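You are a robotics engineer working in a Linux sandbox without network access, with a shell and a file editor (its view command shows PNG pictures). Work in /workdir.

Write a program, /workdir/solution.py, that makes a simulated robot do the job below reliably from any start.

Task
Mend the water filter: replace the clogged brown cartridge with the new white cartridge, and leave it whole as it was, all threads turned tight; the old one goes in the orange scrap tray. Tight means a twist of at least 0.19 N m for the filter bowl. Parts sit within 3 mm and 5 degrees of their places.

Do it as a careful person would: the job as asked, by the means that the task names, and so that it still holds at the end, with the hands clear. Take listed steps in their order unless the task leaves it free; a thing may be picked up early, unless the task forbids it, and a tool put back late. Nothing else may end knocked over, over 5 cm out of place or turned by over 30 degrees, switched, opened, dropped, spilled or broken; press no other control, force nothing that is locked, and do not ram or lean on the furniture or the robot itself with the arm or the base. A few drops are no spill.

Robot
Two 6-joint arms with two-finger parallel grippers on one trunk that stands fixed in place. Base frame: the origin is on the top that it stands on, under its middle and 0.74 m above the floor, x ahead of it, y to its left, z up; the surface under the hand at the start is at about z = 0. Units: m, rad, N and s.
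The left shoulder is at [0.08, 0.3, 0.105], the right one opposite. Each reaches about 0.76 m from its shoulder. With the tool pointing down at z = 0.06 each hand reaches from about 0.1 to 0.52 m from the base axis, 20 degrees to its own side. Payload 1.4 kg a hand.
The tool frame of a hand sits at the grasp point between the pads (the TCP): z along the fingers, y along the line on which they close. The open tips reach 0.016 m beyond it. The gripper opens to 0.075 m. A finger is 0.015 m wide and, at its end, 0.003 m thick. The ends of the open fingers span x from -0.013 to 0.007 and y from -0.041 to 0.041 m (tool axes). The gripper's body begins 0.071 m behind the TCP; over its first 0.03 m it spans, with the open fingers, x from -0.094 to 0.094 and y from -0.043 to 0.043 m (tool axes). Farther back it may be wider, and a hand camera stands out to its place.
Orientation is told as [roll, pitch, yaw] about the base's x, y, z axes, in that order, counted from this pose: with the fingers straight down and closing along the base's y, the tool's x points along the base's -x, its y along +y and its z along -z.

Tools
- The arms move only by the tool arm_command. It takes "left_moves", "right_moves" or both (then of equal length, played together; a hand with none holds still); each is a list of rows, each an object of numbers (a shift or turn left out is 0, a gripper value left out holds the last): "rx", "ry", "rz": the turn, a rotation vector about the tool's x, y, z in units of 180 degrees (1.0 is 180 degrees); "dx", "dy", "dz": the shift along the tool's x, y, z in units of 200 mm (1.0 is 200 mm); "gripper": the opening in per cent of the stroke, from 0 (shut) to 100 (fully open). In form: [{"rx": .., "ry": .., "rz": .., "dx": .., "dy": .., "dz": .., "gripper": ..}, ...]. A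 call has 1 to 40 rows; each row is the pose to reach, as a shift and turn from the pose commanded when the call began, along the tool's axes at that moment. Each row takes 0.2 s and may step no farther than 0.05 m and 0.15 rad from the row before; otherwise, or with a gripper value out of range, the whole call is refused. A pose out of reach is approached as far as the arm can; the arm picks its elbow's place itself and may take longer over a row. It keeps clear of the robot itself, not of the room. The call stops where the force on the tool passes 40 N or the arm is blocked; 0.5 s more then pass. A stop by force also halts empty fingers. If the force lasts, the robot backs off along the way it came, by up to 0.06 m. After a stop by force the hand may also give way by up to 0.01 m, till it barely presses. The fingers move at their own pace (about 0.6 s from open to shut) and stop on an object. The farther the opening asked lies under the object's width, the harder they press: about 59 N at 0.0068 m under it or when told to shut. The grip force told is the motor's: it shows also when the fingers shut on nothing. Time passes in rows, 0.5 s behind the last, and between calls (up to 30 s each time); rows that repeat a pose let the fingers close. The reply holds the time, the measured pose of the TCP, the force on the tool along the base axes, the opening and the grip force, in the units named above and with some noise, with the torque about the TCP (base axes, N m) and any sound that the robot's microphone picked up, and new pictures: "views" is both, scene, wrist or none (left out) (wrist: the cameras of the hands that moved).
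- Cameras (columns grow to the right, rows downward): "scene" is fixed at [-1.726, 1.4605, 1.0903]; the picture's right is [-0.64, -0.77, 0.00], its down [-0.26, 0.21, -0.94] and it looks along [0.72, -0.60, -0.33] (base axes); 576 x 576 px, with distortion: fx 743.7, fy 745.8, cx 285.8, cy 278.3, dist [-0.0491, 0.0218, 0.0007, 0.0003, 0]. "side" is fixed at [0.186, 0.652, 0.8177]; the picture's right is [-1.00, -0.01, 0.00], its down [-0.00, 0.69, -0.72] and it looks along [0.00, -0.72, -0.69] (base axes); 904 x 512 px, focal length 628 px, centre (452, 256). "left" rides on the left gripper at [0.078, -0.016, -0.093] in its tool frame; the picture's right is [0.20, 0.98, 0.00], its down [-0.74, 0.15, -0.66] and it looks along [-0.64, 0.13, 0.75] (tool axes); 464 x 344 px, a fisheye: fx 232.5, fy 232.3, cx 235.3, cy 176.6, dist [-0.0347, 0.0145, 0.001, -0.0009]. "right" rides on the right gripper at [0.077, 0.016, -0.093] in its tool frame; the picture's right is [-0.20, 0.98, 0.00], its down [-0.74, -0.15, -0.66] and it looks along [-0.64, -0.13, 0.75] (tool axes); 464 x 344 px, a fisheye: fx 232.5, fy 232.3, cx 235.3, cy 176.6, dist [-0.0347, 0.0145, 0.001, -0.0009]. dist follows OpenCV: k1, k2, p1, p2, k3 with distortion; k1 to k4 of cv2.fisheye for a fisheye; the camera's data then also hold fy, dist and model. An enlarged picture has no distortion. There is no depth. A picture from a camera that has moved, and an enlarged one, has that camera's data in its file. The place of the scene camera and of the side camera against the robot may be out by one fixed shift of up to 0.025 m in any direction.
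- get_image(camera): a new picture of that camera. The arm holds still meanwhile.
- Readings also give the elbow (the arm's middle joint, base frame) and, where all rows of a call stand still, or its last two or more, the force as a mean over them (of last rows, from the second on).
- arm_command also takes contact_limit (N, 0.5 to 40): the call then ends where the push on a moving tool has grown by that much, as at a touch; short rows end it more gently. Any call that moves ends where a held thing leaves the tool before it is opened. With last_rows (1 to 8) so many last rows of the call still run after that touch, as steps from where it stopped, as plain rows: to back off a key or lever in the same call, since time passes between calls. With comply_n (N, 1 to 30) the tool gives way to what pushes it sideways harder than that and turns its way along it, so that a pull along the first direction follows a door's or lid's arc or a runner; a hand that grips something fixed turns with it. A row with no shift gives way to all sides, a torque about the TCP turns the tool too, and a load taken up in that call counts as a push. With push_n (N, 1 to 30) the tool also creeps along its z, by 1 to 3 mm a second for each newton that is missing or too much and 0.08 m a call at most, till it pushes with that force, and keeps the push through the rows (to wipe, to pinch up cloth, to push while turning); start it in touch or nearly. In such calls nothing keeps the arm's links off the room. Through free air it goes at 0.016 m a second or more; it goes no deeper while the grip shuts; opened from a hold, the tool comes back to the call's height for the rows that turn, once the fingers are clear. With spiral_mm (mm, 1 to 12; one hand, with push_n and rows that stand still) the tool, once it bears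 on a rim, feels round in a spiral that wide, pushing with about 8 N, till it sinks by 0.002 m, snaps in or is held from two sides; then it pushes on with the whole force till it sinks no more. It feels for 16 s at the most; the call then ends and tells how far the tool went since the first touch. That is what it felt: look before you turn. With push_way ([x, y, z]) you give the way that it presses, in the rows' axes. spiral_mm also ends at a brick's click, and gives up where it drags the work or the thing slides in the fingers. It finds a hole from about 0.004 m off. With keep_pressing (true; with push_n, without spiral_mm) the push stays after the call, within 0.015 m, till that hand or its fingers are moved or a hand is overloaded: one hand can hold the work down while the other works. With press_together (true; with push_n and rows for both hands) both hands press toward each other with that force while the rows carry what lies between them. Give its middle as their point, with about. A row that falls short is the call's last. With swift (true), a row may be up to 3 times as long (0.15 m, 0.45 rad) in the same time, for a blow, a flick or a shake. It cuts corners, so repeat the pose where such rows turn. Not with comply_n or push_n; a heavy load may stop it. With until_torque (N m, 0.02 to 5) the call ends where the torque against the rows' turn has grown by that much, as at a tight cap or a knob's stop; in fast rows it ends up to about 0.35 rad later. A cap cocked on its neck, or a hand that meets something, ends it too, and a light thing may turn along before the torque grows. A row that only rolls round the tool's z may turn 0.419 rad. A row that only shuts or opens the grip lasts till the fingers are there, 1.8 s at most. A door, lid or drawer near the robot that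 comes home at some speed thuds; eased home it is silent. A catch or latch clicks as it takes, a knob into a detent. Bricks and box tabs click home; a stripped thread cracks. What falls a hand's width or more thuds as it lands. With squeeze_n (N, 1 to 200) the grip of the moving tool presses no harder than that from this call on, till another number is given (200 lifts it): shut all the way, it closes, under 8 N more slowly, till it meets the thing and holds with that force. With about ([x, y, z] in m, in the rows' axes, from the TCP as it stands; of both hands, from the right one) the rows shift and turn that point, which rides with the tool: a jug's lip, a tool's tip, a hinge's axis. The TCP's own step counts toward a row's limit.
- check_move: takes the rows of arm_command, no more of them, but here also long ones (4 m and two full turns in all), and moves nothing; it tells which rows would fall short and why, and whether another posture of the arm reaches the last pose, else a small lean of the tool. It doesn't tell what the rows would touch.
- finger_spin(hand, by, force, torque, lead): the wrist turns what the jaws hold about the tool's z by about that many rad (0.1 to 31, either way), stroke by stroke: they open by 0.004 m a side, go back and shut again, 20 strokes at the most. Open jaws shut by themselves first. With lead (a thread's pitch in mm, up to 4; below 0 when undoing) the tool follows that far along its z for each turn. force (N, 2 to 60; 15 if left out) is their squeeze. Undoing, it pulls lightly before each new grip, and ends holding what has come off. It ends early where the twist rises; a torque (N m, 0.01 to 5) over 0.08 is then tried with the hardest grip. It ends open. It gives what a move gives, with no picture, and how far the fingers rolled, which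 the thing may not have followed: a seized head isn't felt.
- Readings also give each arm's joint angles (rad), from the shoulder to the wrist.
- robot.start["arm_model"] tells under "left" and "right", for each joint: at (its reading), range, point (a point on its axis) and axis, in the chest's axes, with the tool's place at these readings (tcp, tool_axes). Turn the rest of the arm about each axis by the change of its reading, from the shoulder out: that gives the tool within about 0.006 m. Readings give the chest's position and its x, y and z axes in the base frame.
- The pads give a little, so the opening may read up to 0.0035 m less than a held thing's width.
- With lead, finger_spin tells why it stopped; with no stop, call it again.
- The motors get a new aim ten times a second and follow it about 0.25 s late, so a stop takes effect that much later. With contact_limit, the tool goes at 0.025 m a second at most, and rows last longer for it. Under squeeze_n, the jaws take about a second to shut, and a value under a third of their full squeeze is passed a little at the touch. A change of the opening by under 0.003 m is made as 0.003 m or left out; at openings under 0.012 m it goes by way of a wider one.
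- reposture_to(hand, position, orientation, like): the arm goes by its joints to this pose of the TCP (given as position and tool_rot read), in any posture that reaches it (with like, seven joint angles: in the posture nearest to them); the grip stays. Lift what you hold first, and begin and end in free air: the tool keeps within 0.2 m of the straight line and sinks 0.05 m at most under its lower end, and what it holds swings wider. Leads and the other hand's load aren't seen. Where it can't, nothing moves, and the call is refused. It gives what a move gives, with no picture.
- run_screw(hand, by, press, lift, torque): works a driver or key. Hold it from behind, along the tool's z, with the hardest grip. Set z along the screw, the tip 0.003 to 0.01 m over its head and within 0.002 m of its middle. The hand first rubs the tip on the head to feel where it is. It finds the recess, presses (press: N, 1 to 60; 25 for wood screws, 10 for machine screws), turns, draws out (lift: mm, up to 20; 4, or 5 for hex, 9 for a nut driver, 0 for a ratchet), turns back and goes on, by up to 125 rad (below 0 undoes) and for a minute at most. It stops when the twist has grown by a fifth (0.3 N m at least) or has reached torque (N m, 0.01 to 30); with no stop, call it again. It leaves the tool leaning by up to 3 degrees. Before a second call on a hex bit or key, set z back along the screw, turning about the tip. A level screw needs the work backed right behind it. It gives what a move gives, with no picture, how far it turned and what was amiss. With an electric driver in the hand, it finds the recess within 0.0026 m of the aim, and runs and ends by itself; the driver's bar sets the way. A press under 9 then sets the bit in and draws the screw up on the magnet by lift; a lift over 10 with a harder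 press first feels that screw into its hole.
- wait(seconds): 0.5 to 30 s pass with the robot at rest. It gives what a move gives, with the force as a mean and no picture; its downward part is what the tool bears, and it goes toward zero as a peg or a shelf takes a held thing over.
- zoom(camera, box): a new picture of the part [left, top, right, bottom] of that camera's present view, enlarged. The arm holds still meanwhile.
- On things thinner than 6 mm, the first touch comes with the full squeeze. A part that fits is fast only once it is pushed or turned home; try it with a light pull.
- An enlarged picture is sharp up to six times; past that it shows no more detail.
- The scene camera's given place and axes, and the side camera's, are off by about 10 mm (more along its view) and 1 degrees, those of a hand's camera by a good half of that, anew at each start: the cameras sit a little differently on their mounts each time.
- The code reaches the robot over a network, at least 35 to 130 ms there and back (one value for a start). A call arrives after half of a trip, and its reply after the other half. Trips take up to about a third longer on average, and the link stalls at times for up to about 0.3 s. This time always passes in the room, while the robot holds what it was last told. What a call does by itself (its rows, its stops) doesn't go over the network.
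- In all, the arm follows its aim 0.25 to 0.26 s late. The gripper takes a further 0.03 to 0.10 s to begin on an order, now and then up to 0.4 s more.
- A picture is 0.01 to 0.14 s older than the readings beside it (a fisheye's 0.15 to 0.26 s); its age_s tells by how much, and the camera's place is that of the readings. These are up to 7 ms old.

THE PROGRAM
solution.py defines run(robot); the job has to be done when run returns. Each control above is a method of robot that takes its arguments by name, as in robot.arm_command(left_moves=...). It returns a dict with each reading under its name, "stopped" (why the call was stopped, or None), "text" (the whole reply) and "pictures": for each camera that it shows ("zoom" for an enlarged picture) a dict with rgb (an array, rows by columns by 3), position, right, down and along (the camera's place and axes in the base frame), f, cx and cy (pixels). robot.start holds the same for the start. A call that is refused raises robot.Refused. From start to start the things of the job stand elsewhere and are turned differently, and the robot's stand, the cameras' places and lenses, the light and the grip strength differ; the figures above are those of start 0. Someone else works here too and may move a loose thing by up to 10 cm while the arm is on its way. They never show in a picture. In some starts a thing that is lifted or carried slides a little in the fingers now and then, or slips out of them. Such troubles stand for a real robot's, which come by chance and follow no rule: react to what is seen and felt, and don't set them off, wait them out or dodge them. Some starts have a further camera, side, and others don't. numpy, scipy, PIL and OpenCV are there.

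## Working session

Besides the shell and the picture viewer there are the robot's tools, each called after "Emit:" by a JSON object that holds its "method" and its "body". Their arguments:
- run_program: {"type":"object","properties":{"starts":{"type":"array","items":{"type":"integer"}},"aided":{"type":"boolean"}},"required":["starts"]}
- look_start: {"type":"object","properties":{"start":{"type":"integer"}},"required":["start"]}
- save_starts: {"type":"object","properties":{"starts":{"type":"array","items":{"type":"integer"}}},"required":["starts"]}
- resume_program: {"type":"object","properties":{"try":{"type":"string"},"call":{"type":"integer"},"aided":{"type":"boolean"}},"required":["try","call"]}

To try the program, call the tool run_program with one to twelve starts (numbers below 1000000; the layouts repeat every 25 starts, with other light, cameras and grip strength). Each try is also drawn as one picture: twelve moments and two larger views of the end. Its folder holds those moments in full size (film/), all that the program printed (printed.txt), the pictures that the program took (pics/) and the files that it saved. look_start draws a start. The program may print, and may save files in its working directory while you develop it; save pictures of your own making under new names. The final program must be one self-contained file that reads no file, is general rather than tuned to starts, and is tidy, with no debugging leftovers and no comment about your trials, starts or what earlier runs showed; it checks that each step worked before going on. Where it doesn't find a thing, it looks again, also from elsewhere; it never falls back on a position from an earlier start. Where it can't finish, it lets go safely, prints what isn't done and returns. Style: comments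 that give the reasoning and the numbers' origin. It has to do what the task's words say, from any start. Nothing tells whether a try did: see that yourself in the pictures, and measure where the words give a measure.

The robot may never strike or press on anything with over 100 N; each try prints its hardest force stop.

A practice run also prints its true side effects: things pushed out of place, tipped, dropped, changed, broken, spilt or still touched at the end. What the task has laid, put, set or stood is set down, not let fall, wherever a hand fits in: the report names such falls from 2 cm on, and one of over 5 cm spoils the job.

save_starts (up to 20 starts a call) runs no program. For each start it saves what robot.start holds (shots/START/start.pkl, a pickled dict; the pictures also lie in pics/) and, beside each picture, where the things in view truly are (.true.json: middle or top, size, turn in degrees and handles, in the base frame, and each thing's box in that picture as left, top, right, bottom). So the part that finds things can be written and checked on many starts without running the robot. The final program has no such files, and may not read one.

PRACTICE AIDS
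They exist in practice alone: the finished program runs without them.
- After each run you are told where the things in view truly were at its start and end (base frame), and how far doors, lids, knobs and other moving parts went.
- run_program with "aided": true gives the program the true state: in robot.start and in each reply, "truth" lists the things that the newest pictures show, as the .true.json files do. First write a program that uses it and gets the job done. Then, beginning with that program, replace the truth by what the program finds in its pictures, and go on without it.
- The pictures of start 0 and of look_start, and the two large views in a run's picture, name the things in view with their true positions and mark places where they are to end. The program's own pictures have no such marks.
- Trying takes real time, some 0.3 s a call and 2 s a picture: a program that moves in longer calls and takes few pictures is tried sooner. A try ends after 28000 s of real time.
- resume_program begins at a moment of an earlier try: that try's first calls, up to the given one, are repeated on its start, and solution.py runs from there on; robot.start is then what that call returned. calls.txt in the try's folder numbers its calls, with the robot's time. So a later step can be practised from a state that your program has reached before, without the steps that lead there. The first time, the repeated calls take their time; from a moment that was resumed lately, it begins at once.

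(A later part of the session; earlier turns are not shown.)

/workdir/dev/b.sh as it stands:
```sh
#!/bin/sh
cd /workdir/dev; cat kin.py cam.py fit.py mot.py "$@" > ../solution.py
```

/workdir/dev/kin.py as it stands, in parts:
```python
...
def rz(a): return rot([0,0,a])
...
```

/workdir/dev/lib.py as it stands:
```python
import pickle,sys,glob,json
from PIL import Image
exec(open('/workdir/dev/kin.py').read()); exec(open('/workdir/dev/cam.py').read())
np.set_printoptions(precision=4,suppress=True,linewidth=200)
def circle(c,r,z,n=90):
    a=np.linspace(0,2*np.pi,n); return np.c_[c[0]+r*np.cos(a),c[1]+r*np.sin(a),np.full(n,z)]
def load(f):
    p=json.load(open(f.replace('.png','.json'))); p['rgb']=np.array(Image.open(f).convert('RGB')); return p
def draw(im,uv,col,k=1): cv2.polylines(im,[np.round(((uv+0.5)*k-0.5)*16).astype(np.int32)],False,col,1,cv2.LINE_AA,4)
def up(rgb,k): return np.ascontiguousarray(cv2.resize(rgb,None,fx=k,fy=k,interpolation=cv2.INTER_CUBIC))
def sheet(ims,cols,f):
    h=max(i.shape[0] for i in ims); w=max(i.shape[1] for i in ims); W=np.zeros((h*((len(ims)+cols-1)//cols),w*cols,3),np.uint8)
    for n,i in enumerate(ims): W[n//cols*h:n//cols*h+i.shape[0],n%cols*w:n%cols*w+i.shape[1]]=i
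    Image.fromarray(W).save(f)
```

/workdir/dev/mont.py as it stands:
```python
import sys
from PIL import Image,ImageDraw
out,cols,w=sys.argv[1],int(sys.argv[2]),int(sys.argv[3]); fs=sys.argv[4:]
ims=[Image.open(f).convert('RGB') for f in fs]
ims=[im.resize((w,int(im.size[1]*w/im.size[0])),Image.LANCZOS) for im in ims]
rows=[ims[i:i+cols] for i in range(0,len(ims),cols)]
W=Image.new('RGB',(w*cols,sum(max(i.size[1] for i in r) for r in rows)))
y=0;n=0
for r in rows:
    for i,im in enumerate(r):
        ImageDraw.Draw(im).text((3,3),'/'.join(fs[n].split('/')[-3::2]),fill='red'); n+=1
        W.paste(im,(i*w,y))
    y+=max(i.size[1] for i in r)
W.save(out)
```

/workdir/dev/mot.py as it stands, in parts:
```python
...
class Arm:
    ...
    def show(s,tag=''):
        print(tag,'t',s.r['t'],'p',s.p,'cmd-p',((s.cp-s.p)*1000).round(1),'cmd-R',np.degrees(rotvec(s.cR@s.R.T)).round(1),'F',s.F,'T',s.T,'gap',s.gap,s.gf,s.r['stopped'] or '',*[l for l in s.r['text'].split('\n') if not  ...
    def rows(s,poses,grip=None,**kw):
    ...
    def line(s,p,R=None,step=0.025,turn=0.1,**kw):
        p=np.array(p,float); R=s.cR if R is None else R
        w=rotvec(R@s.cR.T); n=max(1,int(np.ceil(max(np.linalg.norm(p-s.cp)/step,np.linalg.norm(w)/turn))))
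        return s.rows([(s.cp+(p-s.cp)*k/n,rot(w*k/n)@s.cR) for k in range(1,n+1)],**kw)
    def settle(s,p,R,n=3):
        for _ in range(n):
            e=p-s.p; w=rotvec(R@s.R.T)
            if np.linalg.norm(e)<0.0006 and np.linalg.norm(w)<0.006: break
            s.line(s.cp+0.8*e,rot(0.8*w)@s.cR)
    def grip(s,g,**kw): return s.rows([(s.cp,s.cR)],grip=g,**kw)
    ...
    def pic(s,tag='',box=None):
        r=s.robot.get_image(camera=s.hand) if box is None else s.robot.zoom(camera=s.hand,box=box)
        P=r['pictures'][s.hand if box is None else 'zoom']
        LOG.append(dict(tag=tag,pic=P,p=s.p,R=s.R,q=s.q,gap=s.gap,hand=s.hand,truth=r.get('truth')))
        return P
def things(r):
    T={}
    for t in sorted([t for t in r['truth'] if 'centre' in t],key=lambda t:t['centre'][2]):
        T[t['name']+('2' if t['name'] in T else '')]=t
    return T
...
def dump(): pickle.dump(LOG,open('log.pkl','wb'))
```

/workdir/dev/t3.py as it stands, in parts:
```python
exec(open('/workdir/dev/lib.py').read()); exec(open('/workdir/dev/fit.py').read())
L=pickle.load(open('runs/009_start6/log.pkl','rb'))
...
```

Emit:
{"method": "resume_program", "body": {"try": "009_start6", "call": 165, "aided": true}}

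```text
start 6: the program ran to its end; ended at 230 s after 40 calls; force stops 0; side effects: none; picture: runs/011_start6/film.png
truly, at the start (base frame, m): white cartridge middle [0.07, -0.084, 0.016], turned 20.0 degrees; mesh screen middle [0.165, 0.03, 0.076], turned -90.0 degrees; resin cartridge middle [0.165, 0.03, 0.093], turned -90.0 degrees; mesh screen middle [0.165, 0.03, 0.111], turned -90.0 degrees; carbon cartridge middle [0.165, 0.03, 0.128], turned -90.0 degrees; top strainer middle [0.165, 0.03, 0.146], turned -90.0 degrees; filter bowl middle [0.165, 0.03, 0.107], turned -90.0 degrees; clogged brown cartridge middle [0.165, 0.03, 0.058], turned -90.0 degrees; orange scrap tray top [0.249, -0.182, 0.004], turned 90.0 degrees; orange scrap tray middle [0.249, -0.182, 0.014], turned 90.0 degrees; filter leaflet middle [0.503, -0.001, 0.133], turned -94.0 degrees
truly, at the end (base frame, m): white cartridge middle [0.07, -0.084, 0.016], turned 20.0 degrees; mesh screen middle [0.164, 0.03, 0.076], turned -96.0 degrees; resin cartridge middle [0.165, 0.03, 0.093], turned -95.0 degrees; mesh screen middle [0.165, 0.03, 0.111], turned -95.0 degrees; carbon cartridge middle [0.164, 0.03, 0.128], turned -94.0 degrees; top strainer middle [0.164, 0.03, 0.146], turned -94.0 degrees; filter bowl middle [0.327, -0.069, 0.073], turned -100.0 degrees; clogged brown cartridge middle [0.164, 0.03, 0.058], turned -96.0 degrees; orange scrap tray top [0.249, -0.182, 0.004], turned 90.0 degrees; orange scrap tray middle [0.249, -0.182, 0.014], turned 90.0 degrees; filter leaflet middle [0.503, -0.001, 0.133], turned -94.0 degrees
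shut t 205.9 p [0.1658 0.0245 0.0951] cmd-p [-3.8 -1.5 -1.1] cmd-R [-0.4  0.9  0.1] F [ 0.4 -3.   0.7] T [0.01 0.02 0.01] gap 0.0537 21.5 
up t 206.9 p [0.1657 0.0241 0.0985] cmd-p [-3.7 -1.1  2.5] cmd-R [-0.1  0.9  0.1] F [ 2.2  1.4 -5.7] T [ 0.09 -0.02  0.01] gap 0.0535 25.8 
   Z [('clogge', [0.164, 0.03, 0.061], 0), ('mesh s', [0.164, 0.03, 0.079], 0), ('mesh s', [0.164, 0.029, 0.114], 0), ('top st', [0.163, 0.03, 0.149], 0)]
open t 209.3 p [0.1655 0.0234 0.0954] cmd-p [-3.5 -0.4 -2.4] cmd-R [-0.2  1.1  0.1] F [ 0.1 -0.1 -0.3] T [0.   0.   0.01] gap 0.0745 0.1 
   Z [('clogge', [0.164, 0.03, 0.058], 0), ('mesh s', [0.164, 0.03, 0.076], 0), ('mesh s', [0.164, 0.029, 0.111], 0), ('top st', [0.164, 0.029, 0.146], 0)]
shut t 216.3 p [0.1671 0.0256 0.0936] cmd-p [-2.6  1.4  0. ] cmd-R [ 0.1  0.6 -0.1] F [-1.4 -2.5  0.3] T [ 0.03 -0.04 -0.05] gap 0.0535 20.3 
up t 217.7 p [0.1669 0.025  0.0986] cmd-p [-2.4  2.   2. ] cmd-R [ 0.5  0.5 -0. ] F [ 0.1 -0.5 -4.2] T [ 0.08 -0.06 -0.02] gap 0.0535 25.8 
   Z [('clogge', [0.164, 0.03, 0.063], 1), ('mesh s', [0.164, 0.03, 0.08], 1), ('mesh s', [0.164, 0.03, 0.115], 1), ('top st', [0.164, 0.03, 0.151], 1)]
open t 219.8 p [0.1663 0.025  0.0935] cmd-p [-1.8  2.  -0.9] cmd-R [ 0.6  0.4 -0.1] F [0.5 0.3 1.6] T [-0.07 -0.03  0.03] gap 0.0751 0.1 
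   Z [('clogge', [0.164, 0.03, 0.058], 0), ('mesh s', [0.164, 0.03, 0.076], 0), ('mesh s', [0.165, 0.03, 0.111], 0), ('top st', [0.164, 0.03, 0.146], 0)]
shut t 226.9 p [0.1659 0.0254 0.0901] cmd-p [-2.3  1.9  0.2] cmd-R [0.4 0.7 0. ] F [ 1.  -0.6  1.3] T [-0.06 -0.02  0.02] gap 0.0535 26.2 
up t 227.8 p [0.166  0.0258 0.093 ] cmd-p [-2.4  1.5  4.3] cmd-R [0.5 0.6 0. ] F [ 1.7 -0.8 -3.9] T [ 0.03 -0.06  0.04] gap 0.0532 26.2 
   Z [('clogge', [0.164, 0.03, 0.061], 0), ('mesh s', [0.164, 0.03, 0.078], 0), ('mesh s', [0.164, 0.03, 0.113], 0), ('top st', [0.164, 0.03, 0.149], 0)]
open t 230.3 p [0.1666 0.0254 0.09  ] cmd-p [-3.   1.9 -0.7] cmd-R [0.2 0.9 0.1] F [ 0.1 -0.1  0.4] T [0. 0. 0.] gap 0.0751 0.1 
   Z [('clogge', [0.164, 0.03, 0.058], 0), ('mesh s', [0.164, 0.03, 0.076], 0), ('mesh s', [0.165, 0.03, 0.111], 0), ('top st', [0.164, 0.03, 0.146], 0)]
```

```bash
cd /workdir; cut -c1-230 runs/011_start6/printed.txt | head -24; python dev/mont.py pics/m.png 3 500 runs/011_start6/pics/*zoom.png
```

```text
shut t 205.9 p [0.1658 0.0245 0.0951] cmd-p [-3.8 -1.5 -1.1] cmd-R [-0.4  0.9  0.1] F [ 0.4 -3.   0.7] T [0.01 0.02 0.01] gap 0.0537 21.5 
up t 206.9 p [0.1657 0.0241 0.0985] cmd-p [-3.7 -1.1  2.5] cmd-R [-0.1  0.9  0.1] F [ 2.2  1.4 -5.7] T [ 0.09 -0.02  0.01] gap 0.0535 25.8 
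   Z [('clogge', [0.164, 0.03, 0.061], 0), ('mesh s', [0.164, 0.03, 0.079], 0), ('mesh s', [0.164, 0.029, 0.114], 0), ('top st', [0.163, 0.03, 0.149], 0)]
open t 209.3 p [0.1655 0.0234 0.0954] cmd-p [-3.5 -0.4 -2.4] cmd-R [-0.2  1.1  0.1] F [ 0.1 -0.1 -0.3] T [0.   0.   0.01] gap 0.0745 0.1 
   Z [('clogge', [0.164, 0.03, 0.058], 0), ('mesh s', [0.164, 0.03, 0.076], 0), ('mesh s', [0.164, 0.029, 0.111], 0), ('top st', [0.164, 0.029, 0.146], 0)]
shut t 216.3 p [0.1671 0.0256 0.0936] cmd-p [-2.6  1.4  0. ] cmd-R [ 0.1  0.6 -0.1] F [-1.4 -2.5  0.3] T [ 0.03 -0.04 -0.05] gap 0.0535 20.3 
up t 217.7 p [0.1669 0.025  0.0986] cmd-p [-2.4  2.   2. ] cmd-R [ 0.5  0.5 -0. ] F [ 0.1 -0.5 -4.2] T [ 0.08 -0.06 -0.02] gap 0.0535 25.8 
   Z [('clogge', [0.164, 0.03, 0.063], 1), ('mesh s', [0.164, 0.03, 0.08], 1), ('mesh s', [0.164, 0.03, 0.115], 1), ('top st', [0.164, 0.03, 0.151], 1)]
open t 219.8 p [0.1663 0.025  0.0935] cmd-p [-1.8  2.  -0.9] cmd-R [ 0.6  0.4 -0.1] F [0.5 0.3 1.6] T [-0.07 -0.03  0.03] gap 0.0751 0.1 
   Z [('clogge', [0.164, 0.03, 0.058], 0), ('mesh s', [0.164, 0.03, 0.076], 0), ('mesh s', [0.165, 0.03, 0.111], 0), ('top st', [0.164, 0.03, 0.146], 0)]
shut t 226.9 p [0.1659 0.0254 0.0901] cmd-p [-2.3  1.9  0.2] cmd-R [0.4 0.7 0. ] F [ 1.  -0.6  1.3] T [-0.06 -0.02  0.02] gap 0.0535 26.2 
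up t 227.8 p [0.166  0.0258 0.093 ] cmd-p [-2.4  1.5  4.3] cmd-R [0.5 0.6 0. ] F [ 1.7 -0.8 -3.9] T [ 0.03 -0.06  0.04] gap 0.0532 26.2 
   Z [('clogge', [0.164, 0.03, 0.061], 0), ('mesh s', [0.164, 0.03, 0.078], 0), ('mesh s', [0.164, 0.03, 0.113], 0), ('top st', [0.164, 0.03, 0.149], 0)]
open t 230.3 p [0.1666 0.0254 0.09  ] cmd-p [-3.   1.9 -0.7] cmd-R [0.2 0.9 0.1] F [ 0.1 -0.1  0.4] T [0. 0. 0.] gap 0.0751 0.1 
   Z [('clogge', [0.164, 0.03, 0.058], 0), ('mesh s', [0.164, 0.03, 0.076], 0), ('mesh s', [0.165, 0.03, 0.111], 0), ('top st', [0.164, 0.03, 0.146], 0)]
```

View /workdir/pics/m.png

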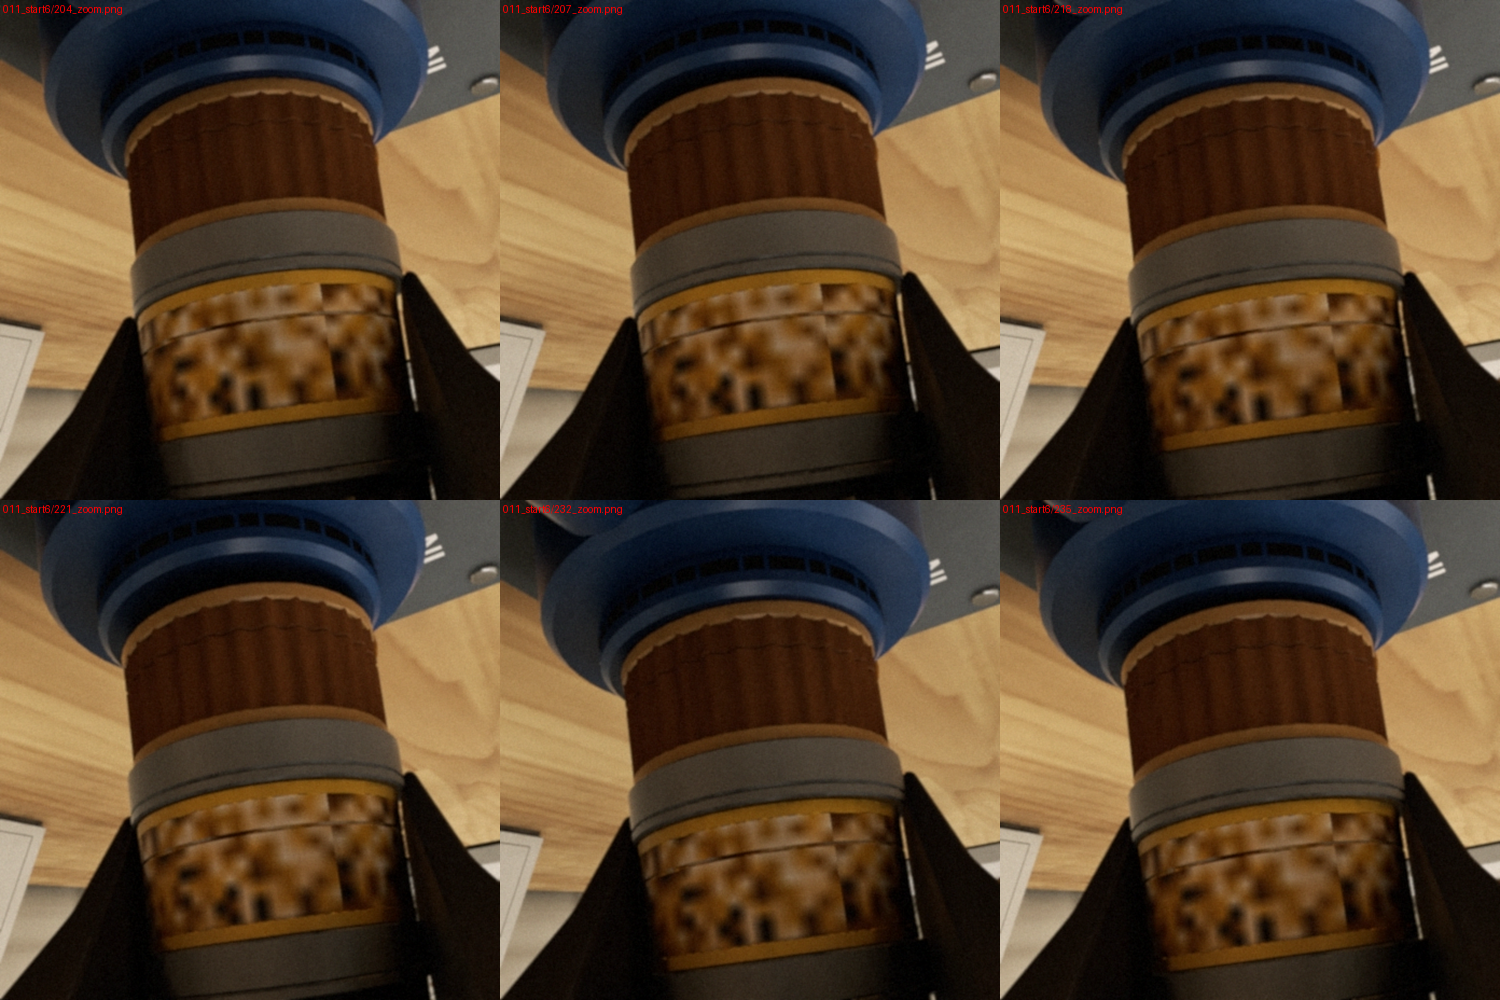

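```bash
cd /workdir; cat > dev/ex.py <<'E'
def resume(robot,s=6):
    S=pickle.load(open(f'/workdir/shots/{s}/start.pkl','rb'))
    robot.start['pictures']=S['pictures']; robot.start['arm_model']=S['arm_model']
    r=robot.wait(seconds=0.5); robot.start.update({k:v for k,v in r.items() if k!='pictures'})
def zs(robot,N=('clog','mesh','resin','carb','top')):
    T=things(robot.get_image(camera='scene'))
    print('   Z',' '.join('%s(%d %d %d t%d y%d)'%(n[:4],*np.round(np.array(t['centre'])*1000),t['tilt'],t['yaw']) for n,t in T.items() if any(k in n for k in N)))
    return T
def turn(A,c,ang,pitch=0.0,n=None,**kw):
    n=n or int(np.ceil(abs(ang)/0.12)); p0,R0=A.cp.copy(),A.cR.copy()
    return A.rows([(c+rz(ang*k/n)@(p0-c)+Z*pitch*ang*k/n/2/np.pi,rz(ang*k/n)@R0) for k in range(1,n+1)],**kw)
E
cat > dev/e7.py <<'E'
def run(robot):
    resume(robot)
    c=np.array([0.165,0.03,0])
    A=Arm(robot,'right'); A.cp+=np.array([-0.9,0.3,0.3])/1000
    p0,R0=A.p.copy(),A.R.copy()
    for dz in (0.017,0.036,0.052,0.071):
        p=p0+dz*Z; A.line(p,R0); A.settle(p,R0,3)
        A.grip(0,squeeze_n=25); A.show('shut %.3f'%dz); A.pic('shut',[150,60,310,220])
        cp=A.cp.copy()
        A.line(A.cp+0.008*Z); A.show('up'); zs(robot); robot.wait(seconds=2); zs(robot)
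        A.line(cp-0.001*Z); A.grip(100); A.show('open'); zs(robot)
    dump()
E
dev/b.sh ex.py e7.py
```

```text
(no output)
```

Emit:
{"method": "resume_program", "body": {"try": "009_start6", "call": 165, "aided": true}}

```text
start 6: the program ran to its end; ended at 245 s after 51 calls; force stops 0; side effects: none; picture: runs/012_start6/film.png
truly, at the start (base frame, m): white cartridge middle [0.07, -0.084, 0.016], turned 20.0 degrees; mesh screen middle [0.165, 0.03, 0.076], turned -90.0 degrees; resin cartridge middle [0.165, 0.03, 0.093], turned -90.0 degrees; mesh screen middle [0.165, 0.03, 0.111], turned -90.0 degrees; carbon cartridge middle [0.165, 0.03, 0.128], turned -90.0 degrees; top strainer middle [0.165, 0.03, 0.146], turned -90.0 degrees; filter bowl middle [0.165, 0.03, 0.107], turned -90.0 degrees; clogged brown cartridge middle [0.165, 0.03, 0.058], turned -90.0 degrees; orange scrap tray top [0.249, -0.182, 0.004], turned 90.0 degrees; orange scrap tray middle [0.249, -0.182, 0.014], turned 90.0 degrees; filter leaflet middle [0.503, -0.001, 0.133], turned -94.0 degrees
truly, at the end (base frame, m): white cartridge middle [0.07, -0.084, 0.016], turned 20.0 degrees; mesh screen middle [0.164, 0.03, 0.076], turned -90.0 degrees; resin cartridge middle [0.164, 0.03, 0.093], turned -91.0 degrees; mesh screen middle [0.163, 0.03, 0.111], turned -91.0 degrees; carbon cartridge middle [0.164, 0.03, 0.128], turned -91.0 degrees; top strainer middle [0.164, 0.03, 0.146], turned -91.0 degrees; filter bowl middle [0.327, -0.069, 0.073], turned -100.0 degrees; clogged brown cartridge middle [0.164, 0.03, 0.058], turned -90.0 degrees; orange scrap tray top [0.249, -0.182, 0.004], turned 90.0 degrees; orange scrap tray middle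 [0.249, -0.182, 0.014], turned 90.0 degrees; filter leaflet middle [0.503, -0.001, 0.133], turned -94.0 degrees
up t 217.6 p [0.1641 0.0222 0.1294] cmd-p [-2.8  1.1  1.7] cmd-R [0.1 1.  0. ] F [-0.8  1.8 -3.2] T [ 0.   -0.11  0.02] gap 0.054 26.4 
   Z clog(163 29 60 t4 y-90) mesh(162 29 77 t4 y-90) resi(161 28 98 t1 y-91) mesh(161 29 116 t1 y-91) carb(161 29 133 t1 y-91) top (161 29 151 t1 y-91)
   Z clog(163 29 60 t5 y-90) mesh(162 28 78 t5 y-90) resi(161 28 99 t1 y-91) mesh(160 28 116 t1 y-91) carb(161 28 134 t1 y-91) top (161 29 152 t1 y-91)
open t 222.3 p [0.1639 0.023  0.1237] cmd-p [-2.6  0.3 -1.6] cmd-R [-0.4  0.4 -0.3] F [-1.1 -1.6 -0.4] T [ 0.01  0.   -0.01] gap 0.0751 0.1 
   Z clog(164 30 58 t0 y-90) mesh(164 30 76 t0 y-90) resi(164 29 93 t0 y-91) mesh(164 29 111 t0 y-91) carb(163 29 128 t0 y-91) top (163 29 146 t0 y-91)
shut 0.052 t 227.7 p [0.1656 0.0243 0.1402] cmd-p [-3.3 -0.2 -1.3] cmd-R [-0.7  0.4  0.1] F [ 0.4 -0.1  0.1] T [ 0.05 -0.03 -0.05] gap 0.054 20.8 
up t 228.6 p [0.1646 0.0248 0.1466] cmd-p [-2.3 -0.7  0.3] cmd-R [-0.5  0.4  0. ] F [ 0.1 -2.7 -4. ] T [ 0.07 -0.06 -0.01] gap 0.0537 26.1 
   Z clog(164 30 58 t0 y-90) mesh(164 30 76 t0 y-90) resi(163 30 93 t0 y-91) mesh(163 30 111 t0 y-91) carb(161 30 134 t1 y-91) top (161 30 152 t1 y-91)
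   Z clog(164 30 58 t0 y-90) mesh(164 30 76 t0 y-90) resi(163 30 93 t0 y-91) mesh(163 30 111 t0 y-91) carb(161 29 134 t1 y-91) top (161 29 152 t1 y-91)
open t 233.7 p [0.1651 0.0252 0.1404] cmd-p [-2.8 -1.1 -2.5] cmd-R [-0.9  0.8  0.1] F [ 0.4  0.4 -0.4] T [-0.02 -0.02 -0.02] gap 0.0748 0.1 
   Z clog(164 30 58 t0 y-91) mesh(164 30 76 t0 y-91) resi(163 30 93 t0 y-91) mesh(163 30 111 t0 y-91) carb(164 29 128 t0 y-91) top (164 29 146 t0 y-91)
shut 0.071 t 238.9 p [0.1648 0.0251 0.1597] cmd-p [-2.4 -0.  -0.1] cmd-R [-0.2  0.6 -0.2] F [-1.6 -3.3 -0.2] T [ 0.08 -0.07  0.  ] gap 0.054 26.0 
up t 239.8 p [0.1643 0.0256 0.1683] cmd-p [-1.9 -0.5 -0.7] cmd-R [-0.3  0.5 -0.4] F [-0.3 -2.4 -2.5] T [ 0.06 -0.05 -0.02] gap 0.054 25.4 
   Z clog(164 30 58 t0 y-90) mesh(164 30 76 t0 y-90) resi(164 30 93 t0 y-91) mesh(163 30 111 t0 y-91) carb(160 30 137 t2 y-92) top (159 30 155 t2 y-92)
   Z clog(164 30 58 t0 y-90) mesh(164 30 76 t0 y-90) resi(164 30 93 t0 y-91) mesh(163 30 111 t0 y-91) carb(160 29 137 t2 y-92) top (159 29 155 t2 y-92)
open t 245.0 p [0.1655 0.0249 0.1596] cmd-p [-3.1  0.2 -1. ] cmd-R [-0.1  0.8 -0.1] F [-0.5 -0.5 -0.2] T [-0.01 -0.02  0.01] gap 0.0751 0.1 
   Z clog(164 30 58 t0 y-90) mesh(164 30 76 t0 y-90) resi(164 30 93 t0 y-91) mesh(163 30 111 t0 y-91) carb(164 30 128 t0 y-91) top (164 30 146 t0 y-91)
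```

```bash
cd /workdir; cut -c1-230 runs/012_start6/printed.txt | head -8
```

```text
shut 0.017 t 205.1 p [0.1646 0.024  0.1055] cmd-p [-2.5 -1.5 -0.6] cmd-R [-0.5  0.5 -0.1] F [ 1.7  0.3 -0.5] T [0.03 0.01 0.04] gap 0.054 24.9 
up t 206.1 p [0.1645 0.0231 0.1109] cmd-p [-2.4 -0.6  2. ] cmd-R [-0.1  0.4 -0.1] F [ 0.2  0.7 -3.2] T [ 0.1  -0.01 -0.02] gap 0.054 25.2 
   Z clog(164 29 59 t2 y-90) mesh(164 29 76 t2 y-90) resi(162 29 98 t1 y-91) mesh(162 29 115 t1 y-91) carb(163 30 133 t1 y-91) top (162 30 151 t1 y-91)
   Z clog(164 29 59 t2 y-90) mesh(163 29 76 t2 y-90) resi(162 29 98 t1 y-91) mesh(162 29 116 t1 y-91) carb(162 30 133 t1 y-91) top (162 30 151 t1 y-91)
open t 211.1 p [0.1654 0.0229 0.1058] cmd-p [-3.3 -0.4 -1.9] cmd-R [-0.3  0.7 -0. ] F [ 0.2  0.1 -0.3] T [0.   0.03 0.  ] gap 0.0748 0.0 
   Z clog(164 30 58 t0 y-90) mesh(164 30 76 t0 y-90) resi(164 29 93 t0 y-91) mesh(164 29 111 t0 y-91) carb(164 30 128 t0 y-91) top (164 30 146 t0 y-91)
shut 0.036 t 216.7 p [0.1643 0.0238 0.1239] cmd-p [-3.  -0.5 -0.8] cmd-R [-0.2  1.  -0.1] F [ 1.  -3.7 -0.1] T [ 0.02 -0.01  0.05] gap 0.054 26.0 
up t 217.6 p [0.1641 0.0222 0.1294] cmd-p [-2.8  1.1  1.7] cmd-R [0.1 1.  0. ] F [-0.8  1.8 -3.2] T [ 0.   -0.11  0.02] gap 0.054 26.4 
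```

```bash
cd /workdir; cat > dev/e7.py <<'E'
def run(robot):
    resume(robot)
    c=np.array([0.165,0.03,0])
    A=Arm(robot,'right'); A.cp+=np.array([-0.9,0.3,0.3])/1000
    p0,R0=A.p.copy(),A.R.copy()
    for z in (0.174,0.171,0.168,0.165,0.162):
        p=np.r_[p0[:2],z]; A.line(p,R0); A.settle(p,R0,3)
        A.grip(40,squeeze_n=10); A.grip(40); A.show('shut %.3f'%z); A.pic('shut',[150,60,310,220])
        if A.gap>0.045:
            cp=A.cp.copy()
            A.line(A.cp+0.007*Z); A.show('up'); zs(robot); A.pic('up',[150,60,310,220])
            A.line(cp-0.001*Z)
        A.grip(100); zs(robot)
    dump()
E
dev/b.sh ex.py e7.py
```

```text
(no output)
```

Emit:
{"method": "resume_program", "body": {"try": "009_start6", "call": 165, "aided": true}}

```text
start 6: the program ran to its end; ended at 249 s after 58 calls; force stops 0; side effects: none; picture: runs/013_start6/film.png
truly, at the start (base frame, m): white cartridge middle [0.07, -0.084, 0.016], turned 20.0 degrees; mesh screen middle [0.165, 0.03, 0.076], turned -90.0 degrees; resin cartridge middle [0.165, 0.03, 0.093], turned -90.0 degrees; mesh screen middle [0.165, 0.03, 0.111], turned -90.0 degrees; carbon cartridge middle [0.165, 0.03, 0.128], turned -90.0 degrees; top strainer middle [0.165, 0.03, 0.146], turned -90.0 degrees; filter bowl middle [0.165, 0.03, 0.107], turned -90.0 degrees; clogged brown cartridge middle [0.165, 0.03, 0.058], turned -90.0 degrees; orange scrap tray top [0.249, -0.182, 0.004], turned 90.0 degrees; orange scrap tray middle [0.249, -0.182, 0.014], turned 90.0 degrees; filter leaflet middle [0.503, -0.001, 0.133], turned -94.0 degrees
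truly, at the end (base frame, m): white cartridge middle [0.07, -0.084, 0.016], turned 20.0 degrees; mesh screen middle [0.164, 0.03, 0.076], turned -91.0 degrees; resin cartridge middle [0.164, 0.03, 0.093], turned -92.0 degrees; mesh screen middle [0.164, 0.03, 0.111], turned -92.0 degrees; carbon cartridge middle [0.164, 0.03, 0.128], turned -98.0 degrees; top strainer middle [0.164, 0.03, 0.146], turned -98.0 degrees; filter bowl middle [0.327, -0.069, 0.073], turned -100.0 degrees; clogged brown cartridge middle [0.164, 0.03, 0.058], turned -91.0 degrees; orange scrap tray top [0.249, -0.182, 0.004], turned 90.0 degrees; orange scrap tray middle [0.249, -0.182, 0.014], turned 90.0 degrees; filter leaflet middle [0.503, -0.001, 0.133], turned -94.0 degrees
shut 0.174 t 209.8 p [0.1637 0.0235 0.1721] cmd-p [-0.3  1.   2. ] cmd-R [ 0.3  0.1 -0.6] F [0.1 0.  0.2] T [-0.03  0.02  0.01] gap 0.0316 0.1 
   Z clog(165 29 58 t0 y-90) mesh(165 29 76 t0 y-90) resi(165 29 93 t0 y-91) mesh(165 29 111 t0 y-91) carb(164 30 128 t0 y-91) top (164 30 146 t0 y-91)
shut 0.171 t 219.0 p [0.1643 0.0256 0.1718] cmd-p [0.3 1.2 1.4] cmd-R [ 0.3 -0.  -0.3] F [0.9 2.1 1.4] T [-0.1  -0.02  0.02] gap 0.0297 0.1 
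   Z clog(165 29 58 t0 y-90) mesh(165 29 76 t0 y-90) resi(165 29 93 t0 y-91) mesh(165 29 111 t0 y-91) carb(164 30 128 t0 y-91) top (164 30 146 t0 y-91)
shut 0.168 t 226.7 p [0.1656 0.0257 0.1682] cmd-p [-1.4  2.6  1.6] cmd-R [ 0.6  0.3 -0.1] F [-0.1 -0.9  0.2] T [-0.02 -0.03  0.  ] gap 0.0532 9.4 
up t 227.7 p [0.1658 0.0279 0.1753] cmd-p [-1.6  0.4  1.5] cmd-R [-0.1  0.5 -0.3] F [-0.3 -2.3 -3.4] T [ 0.04 -0.04  0.03] gap 0.0532 9.0 
   Z clog(165 31 58 t0 y-91) mesh(165 31 76 t0 y-91) resi(164 31 93 t0 y-92) mesh(164 31 111 t0 y-92) carb(162 36 136 t2 y-97) top (162 36 154 t2 y-97)
   Z clog(165 31 58 t0 y-91) mesh(165 31 76 t0 y-91) resi(164 31 93 t0 y-92) mesh(164 31 111 t0 y-92) carb(164 30 128 t0 y-97) top (164 30 146 t0 y-97)
shut 0.165 t 236.3 p [0.1645 0.0258 0.1659] cmd-p [-1.2  1.2  1.6] cmd-R [ 0.3  0.5 -0.2] F [1.5 2.9 1.7] T [-0.04  0.05  0.01] gap 0.0535 8.2 
up t 237.2 p [0.1652 0.0277 0.1742] cmd-p [-1.9 -0.7  0.3] cmd-R [-0.4  0.7 -0.2] F [-1.3 -1.1 -2.6] T [ 0.01 -0.06 -0.01] gap 0.0535 8.5 
   Z clog(164 31 58 t0 y-91) mesh(164 31 76 t0 y-91) resi(164 31 93 t0 y-92) mesh(164 31 111 t0 y-92) carb(161 33 137 t2 y-97) top (160 33 155 t2 y-97)
   Z clog(164 30 58 t0 y-91) mesh(164 30 76 t0 y-91) resi(164 31 93 t0 y-92) mesh(164 31 111 t0 y-92) carb(164 30 128 t0 y-97) top (164 30 146 t0 y-97)
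shut 0.162 t 245.9 p [0.1649 0.0262 0.1629] cmd-p [-0.3  1.8  0.5] cmd-R [ 0.4  0.2 -0.4] F [ 0.  -0.8 -0.2] T [-0.05 -0.02  0.05] gap 0.0535 11.2 
up t 246.8 p [0.1658 0.0278 0.1699] cmd-p [-1.2  0.2  0.5] cmd-R [-0.2  0.5 -0.4] F [ 0.8 -1.2 -3. ] T [0.04 0.   0.02] gap 0.0535 11.7 
   Z clog(164 31 58 t0 y-91) mesh(164 31 76 t0 y-91) resi(164 31 93 t0 y-92) mesh(164 31 111 t0 y-92) carb(162 34 135 t1 y-98) top (161 34 153 t1 y-98)
   Z clog(164 30 58 t0 y-91) mesh(164 30 76 t0 y-91) resi(164 30 93 t0 y-92) mesh(164 30 111 t0 y-92) carb(164 30 128 t0 y-98) top (164 30 146 t0 y-98)
```

```bash
cd /workdir; cut -c1-230 runs/013_start6/printed.txt | head -8; python dev/mont.py pics/m.png 4 400 runs/013_start6/pics/*zoom.png
```

```text
shut 0.174 t 209.8 p [0.1637 0.0235 0.1721] cmd-p [-0.3  1.   2. ] cmd-R [ 0.3  0.1 -0.6] F [0.1 0.  0.2] T [-0.03  0.02  0.01] gap 0.0316 0.1 
   Z clog(165 29 58 t0 y-90) mesh(165 29 76 t0 y-90) resi(165 29 93 t0 y-91) mesh(165 29 111 t0 y-91) carb(164 30 128 t0 y-91) top (164 30 146 t0 y-91)
shut 0.171 t 219.0 p [0.1643 0.0256 0.1718] cmd-p [0.3 1.2 1.4] cmd-R [ 0.3 -0.  -0.3] F [0.9 2.1 1.4] T [-0.1  -0.02  0.02] gap 0.0297 0.1 
   Z clog(165 29 58 t0 y-90) mesh(165 29 76 t0 y-90) resi(165 29 93 t0 y-91) mesh(165 29 111 t0 y-91) carb(164 30 128 t0 y-91) top (164 30 146 t0 y-91)
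shut 0.168 t 226.7 p [0.1656 0.0257 0.1682] cmd-p [-1.4  2.6  1.6] cmd-R [ 0.6  0.3 -0.1] F [-0.1 -0.9  0.2] T [-0.02 -0.03  0.  ] gap 0.0532 9.4 
up t 227.7 p [0.1658 0.0279 0.1753] cmd-p [-1.6  0.4  1.5] cmd-R [-0.1  0.5 -0.3] F [-0.3 -2.3 -3.4] T [ 0.04 -0.04  0.03] gap 0.0532 9.0 
   Z clog(165 31 58 t0 y-91) mesh(165 31 76 t0 y-91) resi(164 31 93 t0 y-92) mesh(164 31 111 t0 y-92) carb(162 36 136 t2 y-97) top (162 36 154 t2 y-97)
   Z clog(165 31 58 t0 y-91) mesh(165 31 76 t0 y-91) resi(164 31 93 t0 y-92) mesh(164 31 111 t0 y-92) carb(164 30 128 t0 y-97) top (164 30 146 t0 y-97)
```

View /workdir/pics/m.png

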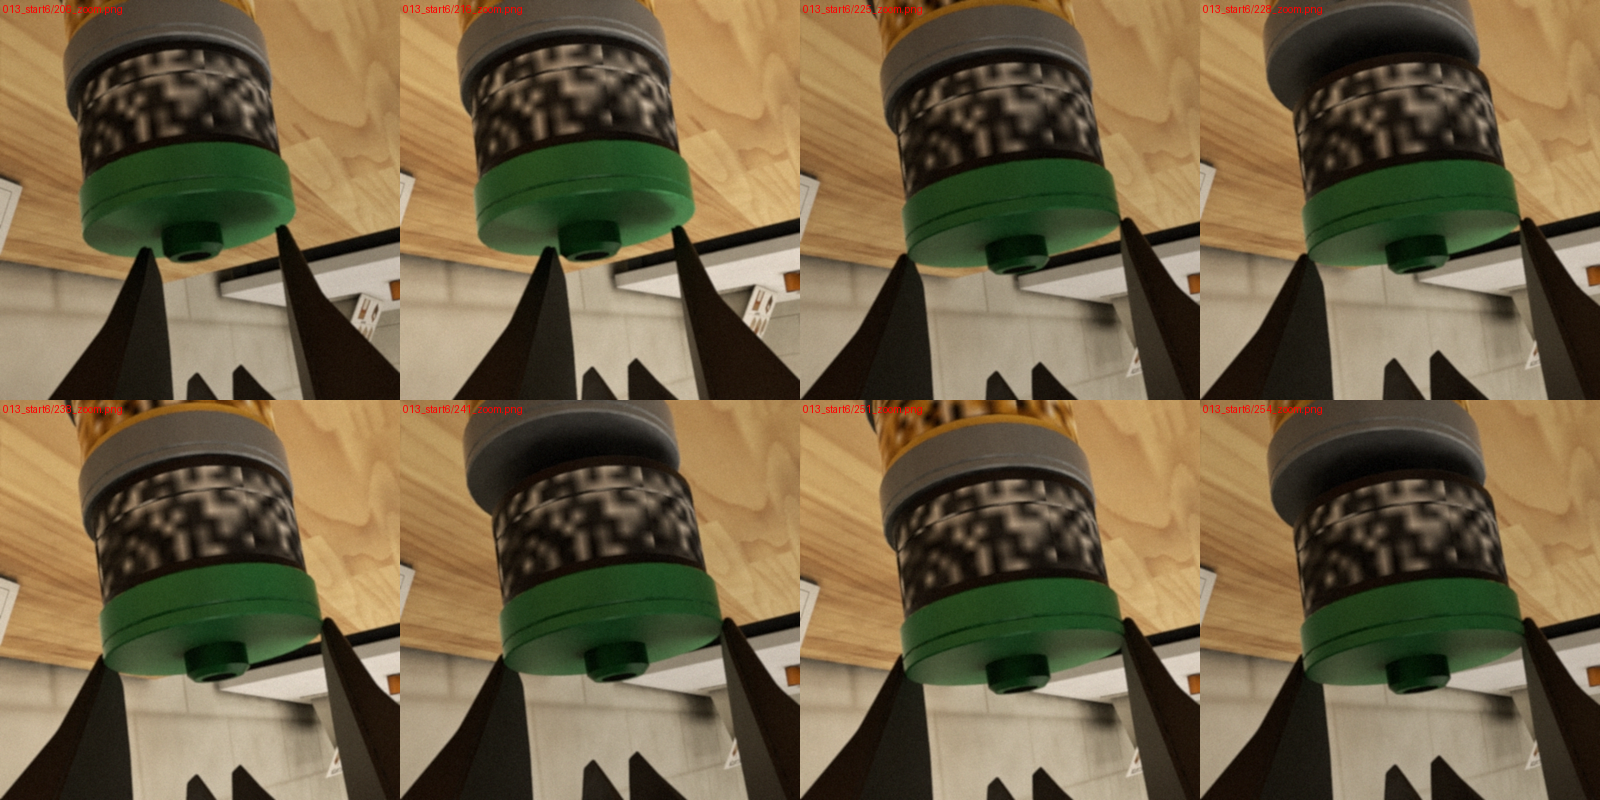

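```bash
cd /workdir; python - <<'E'
import pickle,numpy as np
np.set_printoptions(precision=4,suppress=True,linewidth=200)
S=pickle.load(open('shots/6/start.pkl','rb'))
for h in ('left','right'):
    m=S['arm_model'][h]
    for k in m: print(h,k,np.array(m[k]).tolist())
print(S['chest position'],S.keys())
print({k:v for k,v in S['pictures']['left'].items() if k!='rgb'})
E
python dev/mont.py pics/m.png 5 390 shots/{0,1,2,3,4,5,9,13,18,21}/pics/000_left.png shots/{0,1,2,3,4,5,9,13,18,21}/pics/000_right.png
```

```text
left at [0.00506, 0.43406, 0.00017, 1.27287, 1.4275, 1.5612, 0.01152]
left range [[-2.58309, 3.01942], [-1.53589, 2.05949], [0.0, 0.0], [0.03491, 3.05433], [-1.53589, 1.53589], [0.03491, 3.10669], [-2.05949, 2.05949]]
left point [[0.06, 0.3, -0.0409], [0.08, 0.2999, 0.0], [0.08, 0.2999, 0.0], [0.191, 0.2993, 0.2396], [0.4419, 0.2981, 0.2658], [0.4819, 0.2979, 0.1921], [0.4427, 0.2978, 0.1565]]
left axis [[0.0, 0.0, -1.0], [0.005, 1.0, 0.0], [0.0, 0.0, 0.0], [0.005, 1.0, 0.0], [0.005, 1.0, 0.0], [1.0, -0.005, 0.0073], [-0.0072, 0.0096, 0.9999]]
left slides [False, False, False, False, False, False, False]
left tcp [0.3996, 0.2962, 0.0252]
left tool_axes [[-1.0, -0.0064, -0.0072], [-0.0064, 0.9999, -0.0096], [0.0072, -0.0096, -0.9999]]
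right at [0.00401, 0.43354, 0.0, 1.27147, 1.4289, 1.56486, 0.01134]
right range [[-2.58309, 3.01942], [-1.53589, 2.05949], [0.0, 0.0], [0.03491, 3.05433], [-1.53589, 1.53589], [0.03491, 3.10669], [-2.05949, 2.05949]]
right point [[0.06, -0.3, -0.0409], [0.08, -0.2999, 0.0], [0.08, -0.2999, 0.0], [0.1909, -0.2994, 0.2396], [0.4417, -0.2984, 0.2663], [0.4818, -0.2983, 0.1926], [0.4426, -0.2982, 0.157]]
right axis [[0.0, 0.0, 1.0], [-0.004, 1.0, 0.0], [0.0, 0.0, 0.0], [-0.004, 1.0, 0.0], [-0.004, 1.0, 0.0], [-1.0, -0.004, -0.0076], [0.0076, 0.006, -1.0]]
right slides [False, False, False, False, False, False, False]
right tcp [0.3996, -0.2971, 0.0256]
right tool_axes [[-0.9999, 0.0074, -0.0075], [0.0074, 1.0, 0.0061], [0.0076, 0.006, -1.0]]
[0.0001, -0.0001, 0.1051] dict_keys(['stopped', 'text', 't', 'left_position', 'left_tool_rot', 'left_ft_force', 'left_torque', 'left_finger_gap', 'left_gripper_force', 'left_joint angles', 'left_elbow', 'right_position', 'right_tool_rot', 'right_ft_force', 'right_torque', 'right_finger_gap', 'right_gripper_force', 'right_joint angles', 'right_elbow', 'chest position', 'chest axes', 'pictures', 'arm_model'])
{'position': array([0.3218, 0.2806, 0.2235]), 'right': array([-0.2066,  0.9783, -0.0096]), 'down': array([0.7331, 0.1613, 0.6608]), 'along': array([ 0.6481,  0.1295, -0.7505]), 'f': 232.5, 'cx': 235.3, 'cy': 176.6, 'fy': 232.3, 'dist': array([-0.0347,  0.0145,  0.001 , -0.0009]), 'model': 'fisheye', 'age_s': 0.216}
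```

View /workdir/pics/m.png

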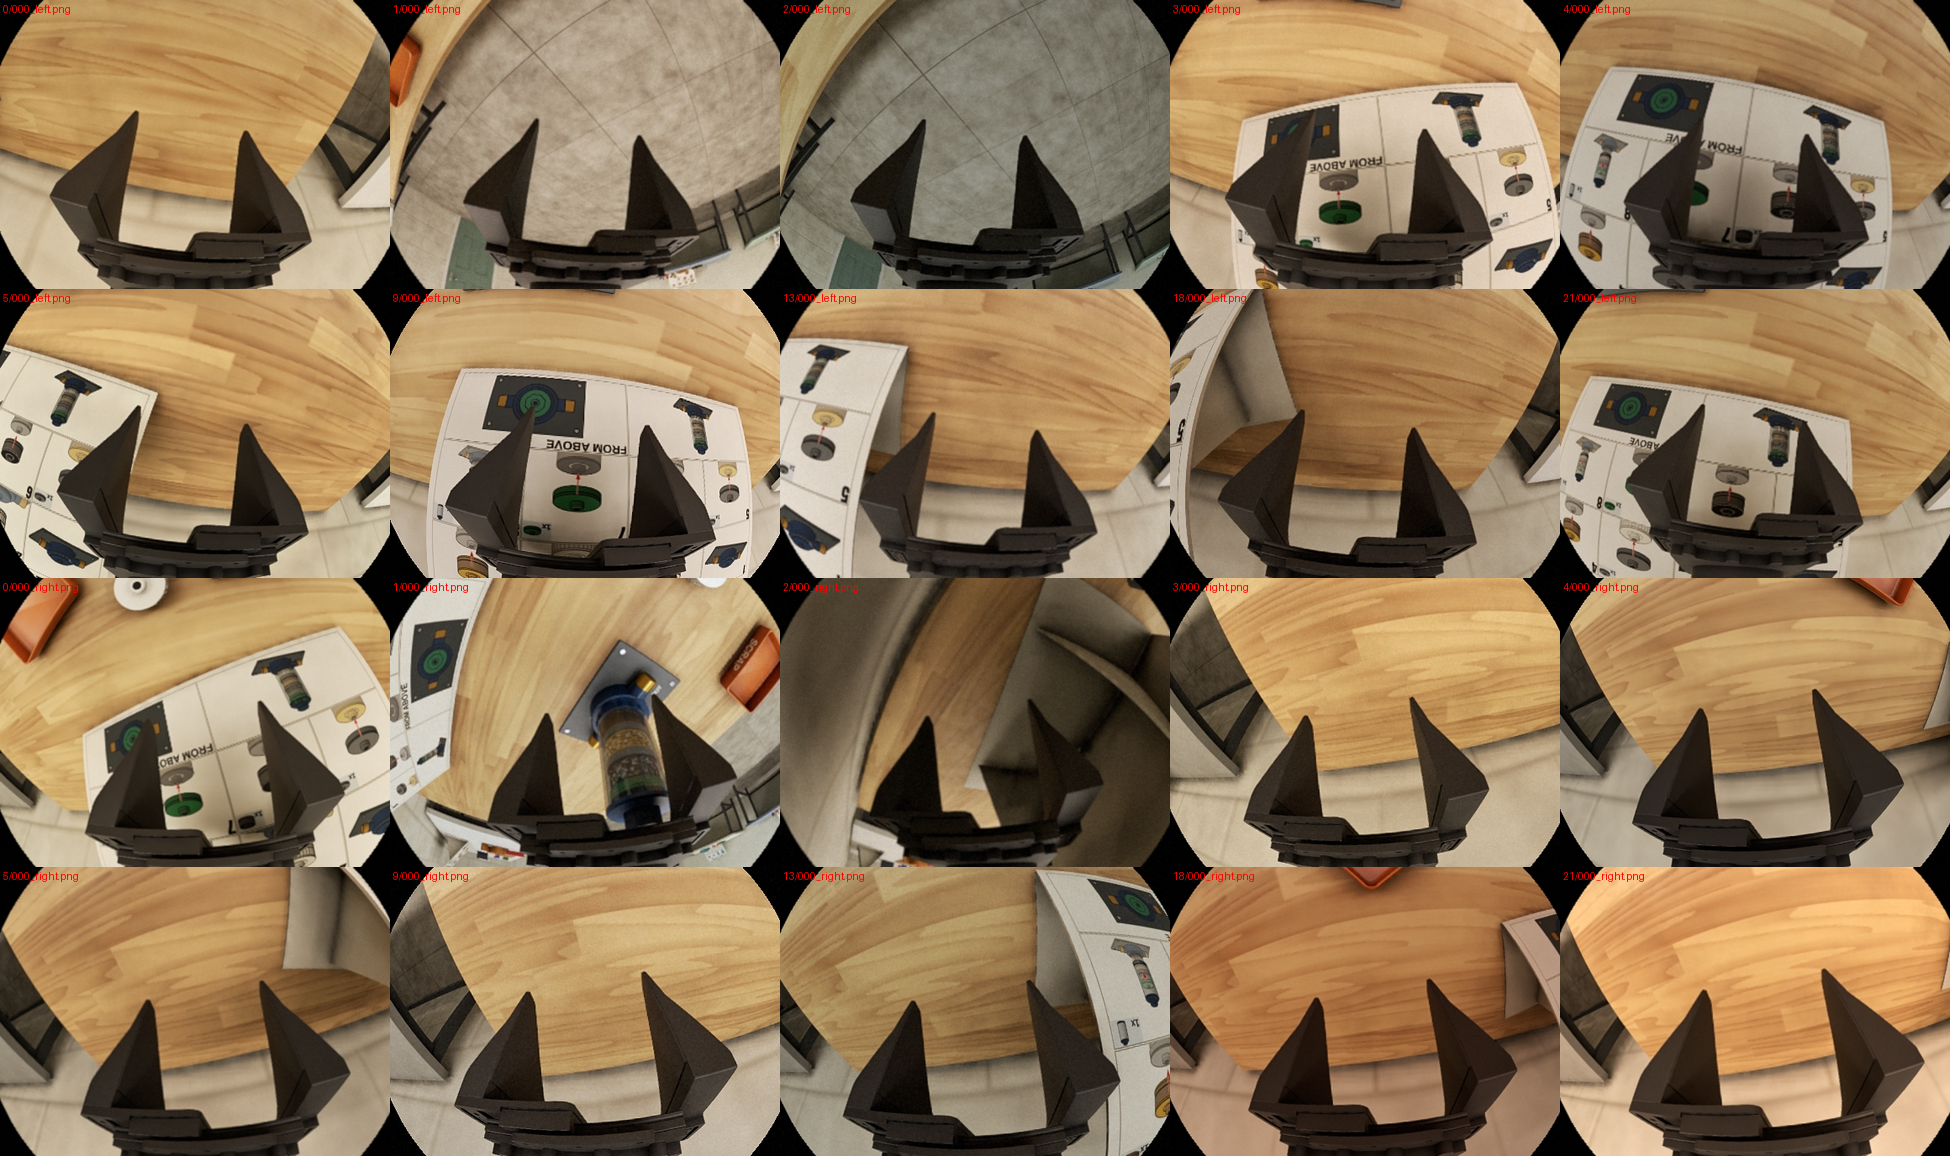

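```bash
cd /workdir; cat > dev/t7.py <<'E'
exec(open('/workdir/dev/lib.py').read())
ims=[]
for f in ('shots/0/pics/000_left.png','shots/21/pics/000_right.png'):
    g=load(f)['rgb'][100:344,40:440]; g=(255*(g/255.)**0.5).astype(np.uint8); im=up(g,4)
    for x in range(0,400,20): cv2.putText(im,str(x+40),(x*4,12),0,0.4,(255,0,0)); cv2.line(im,(x*4+2,14),(x*4+2,24),(255,0,0))
    for y in range(0,244,20): cv2.putText(im,str(y+100),(0,y*4+6),0,0.4,(255,0,0))
    ims.append(im)
sheet(ims,1,'pics/m.png')
E
python dev/t7.py
```

```text
(no output)
```

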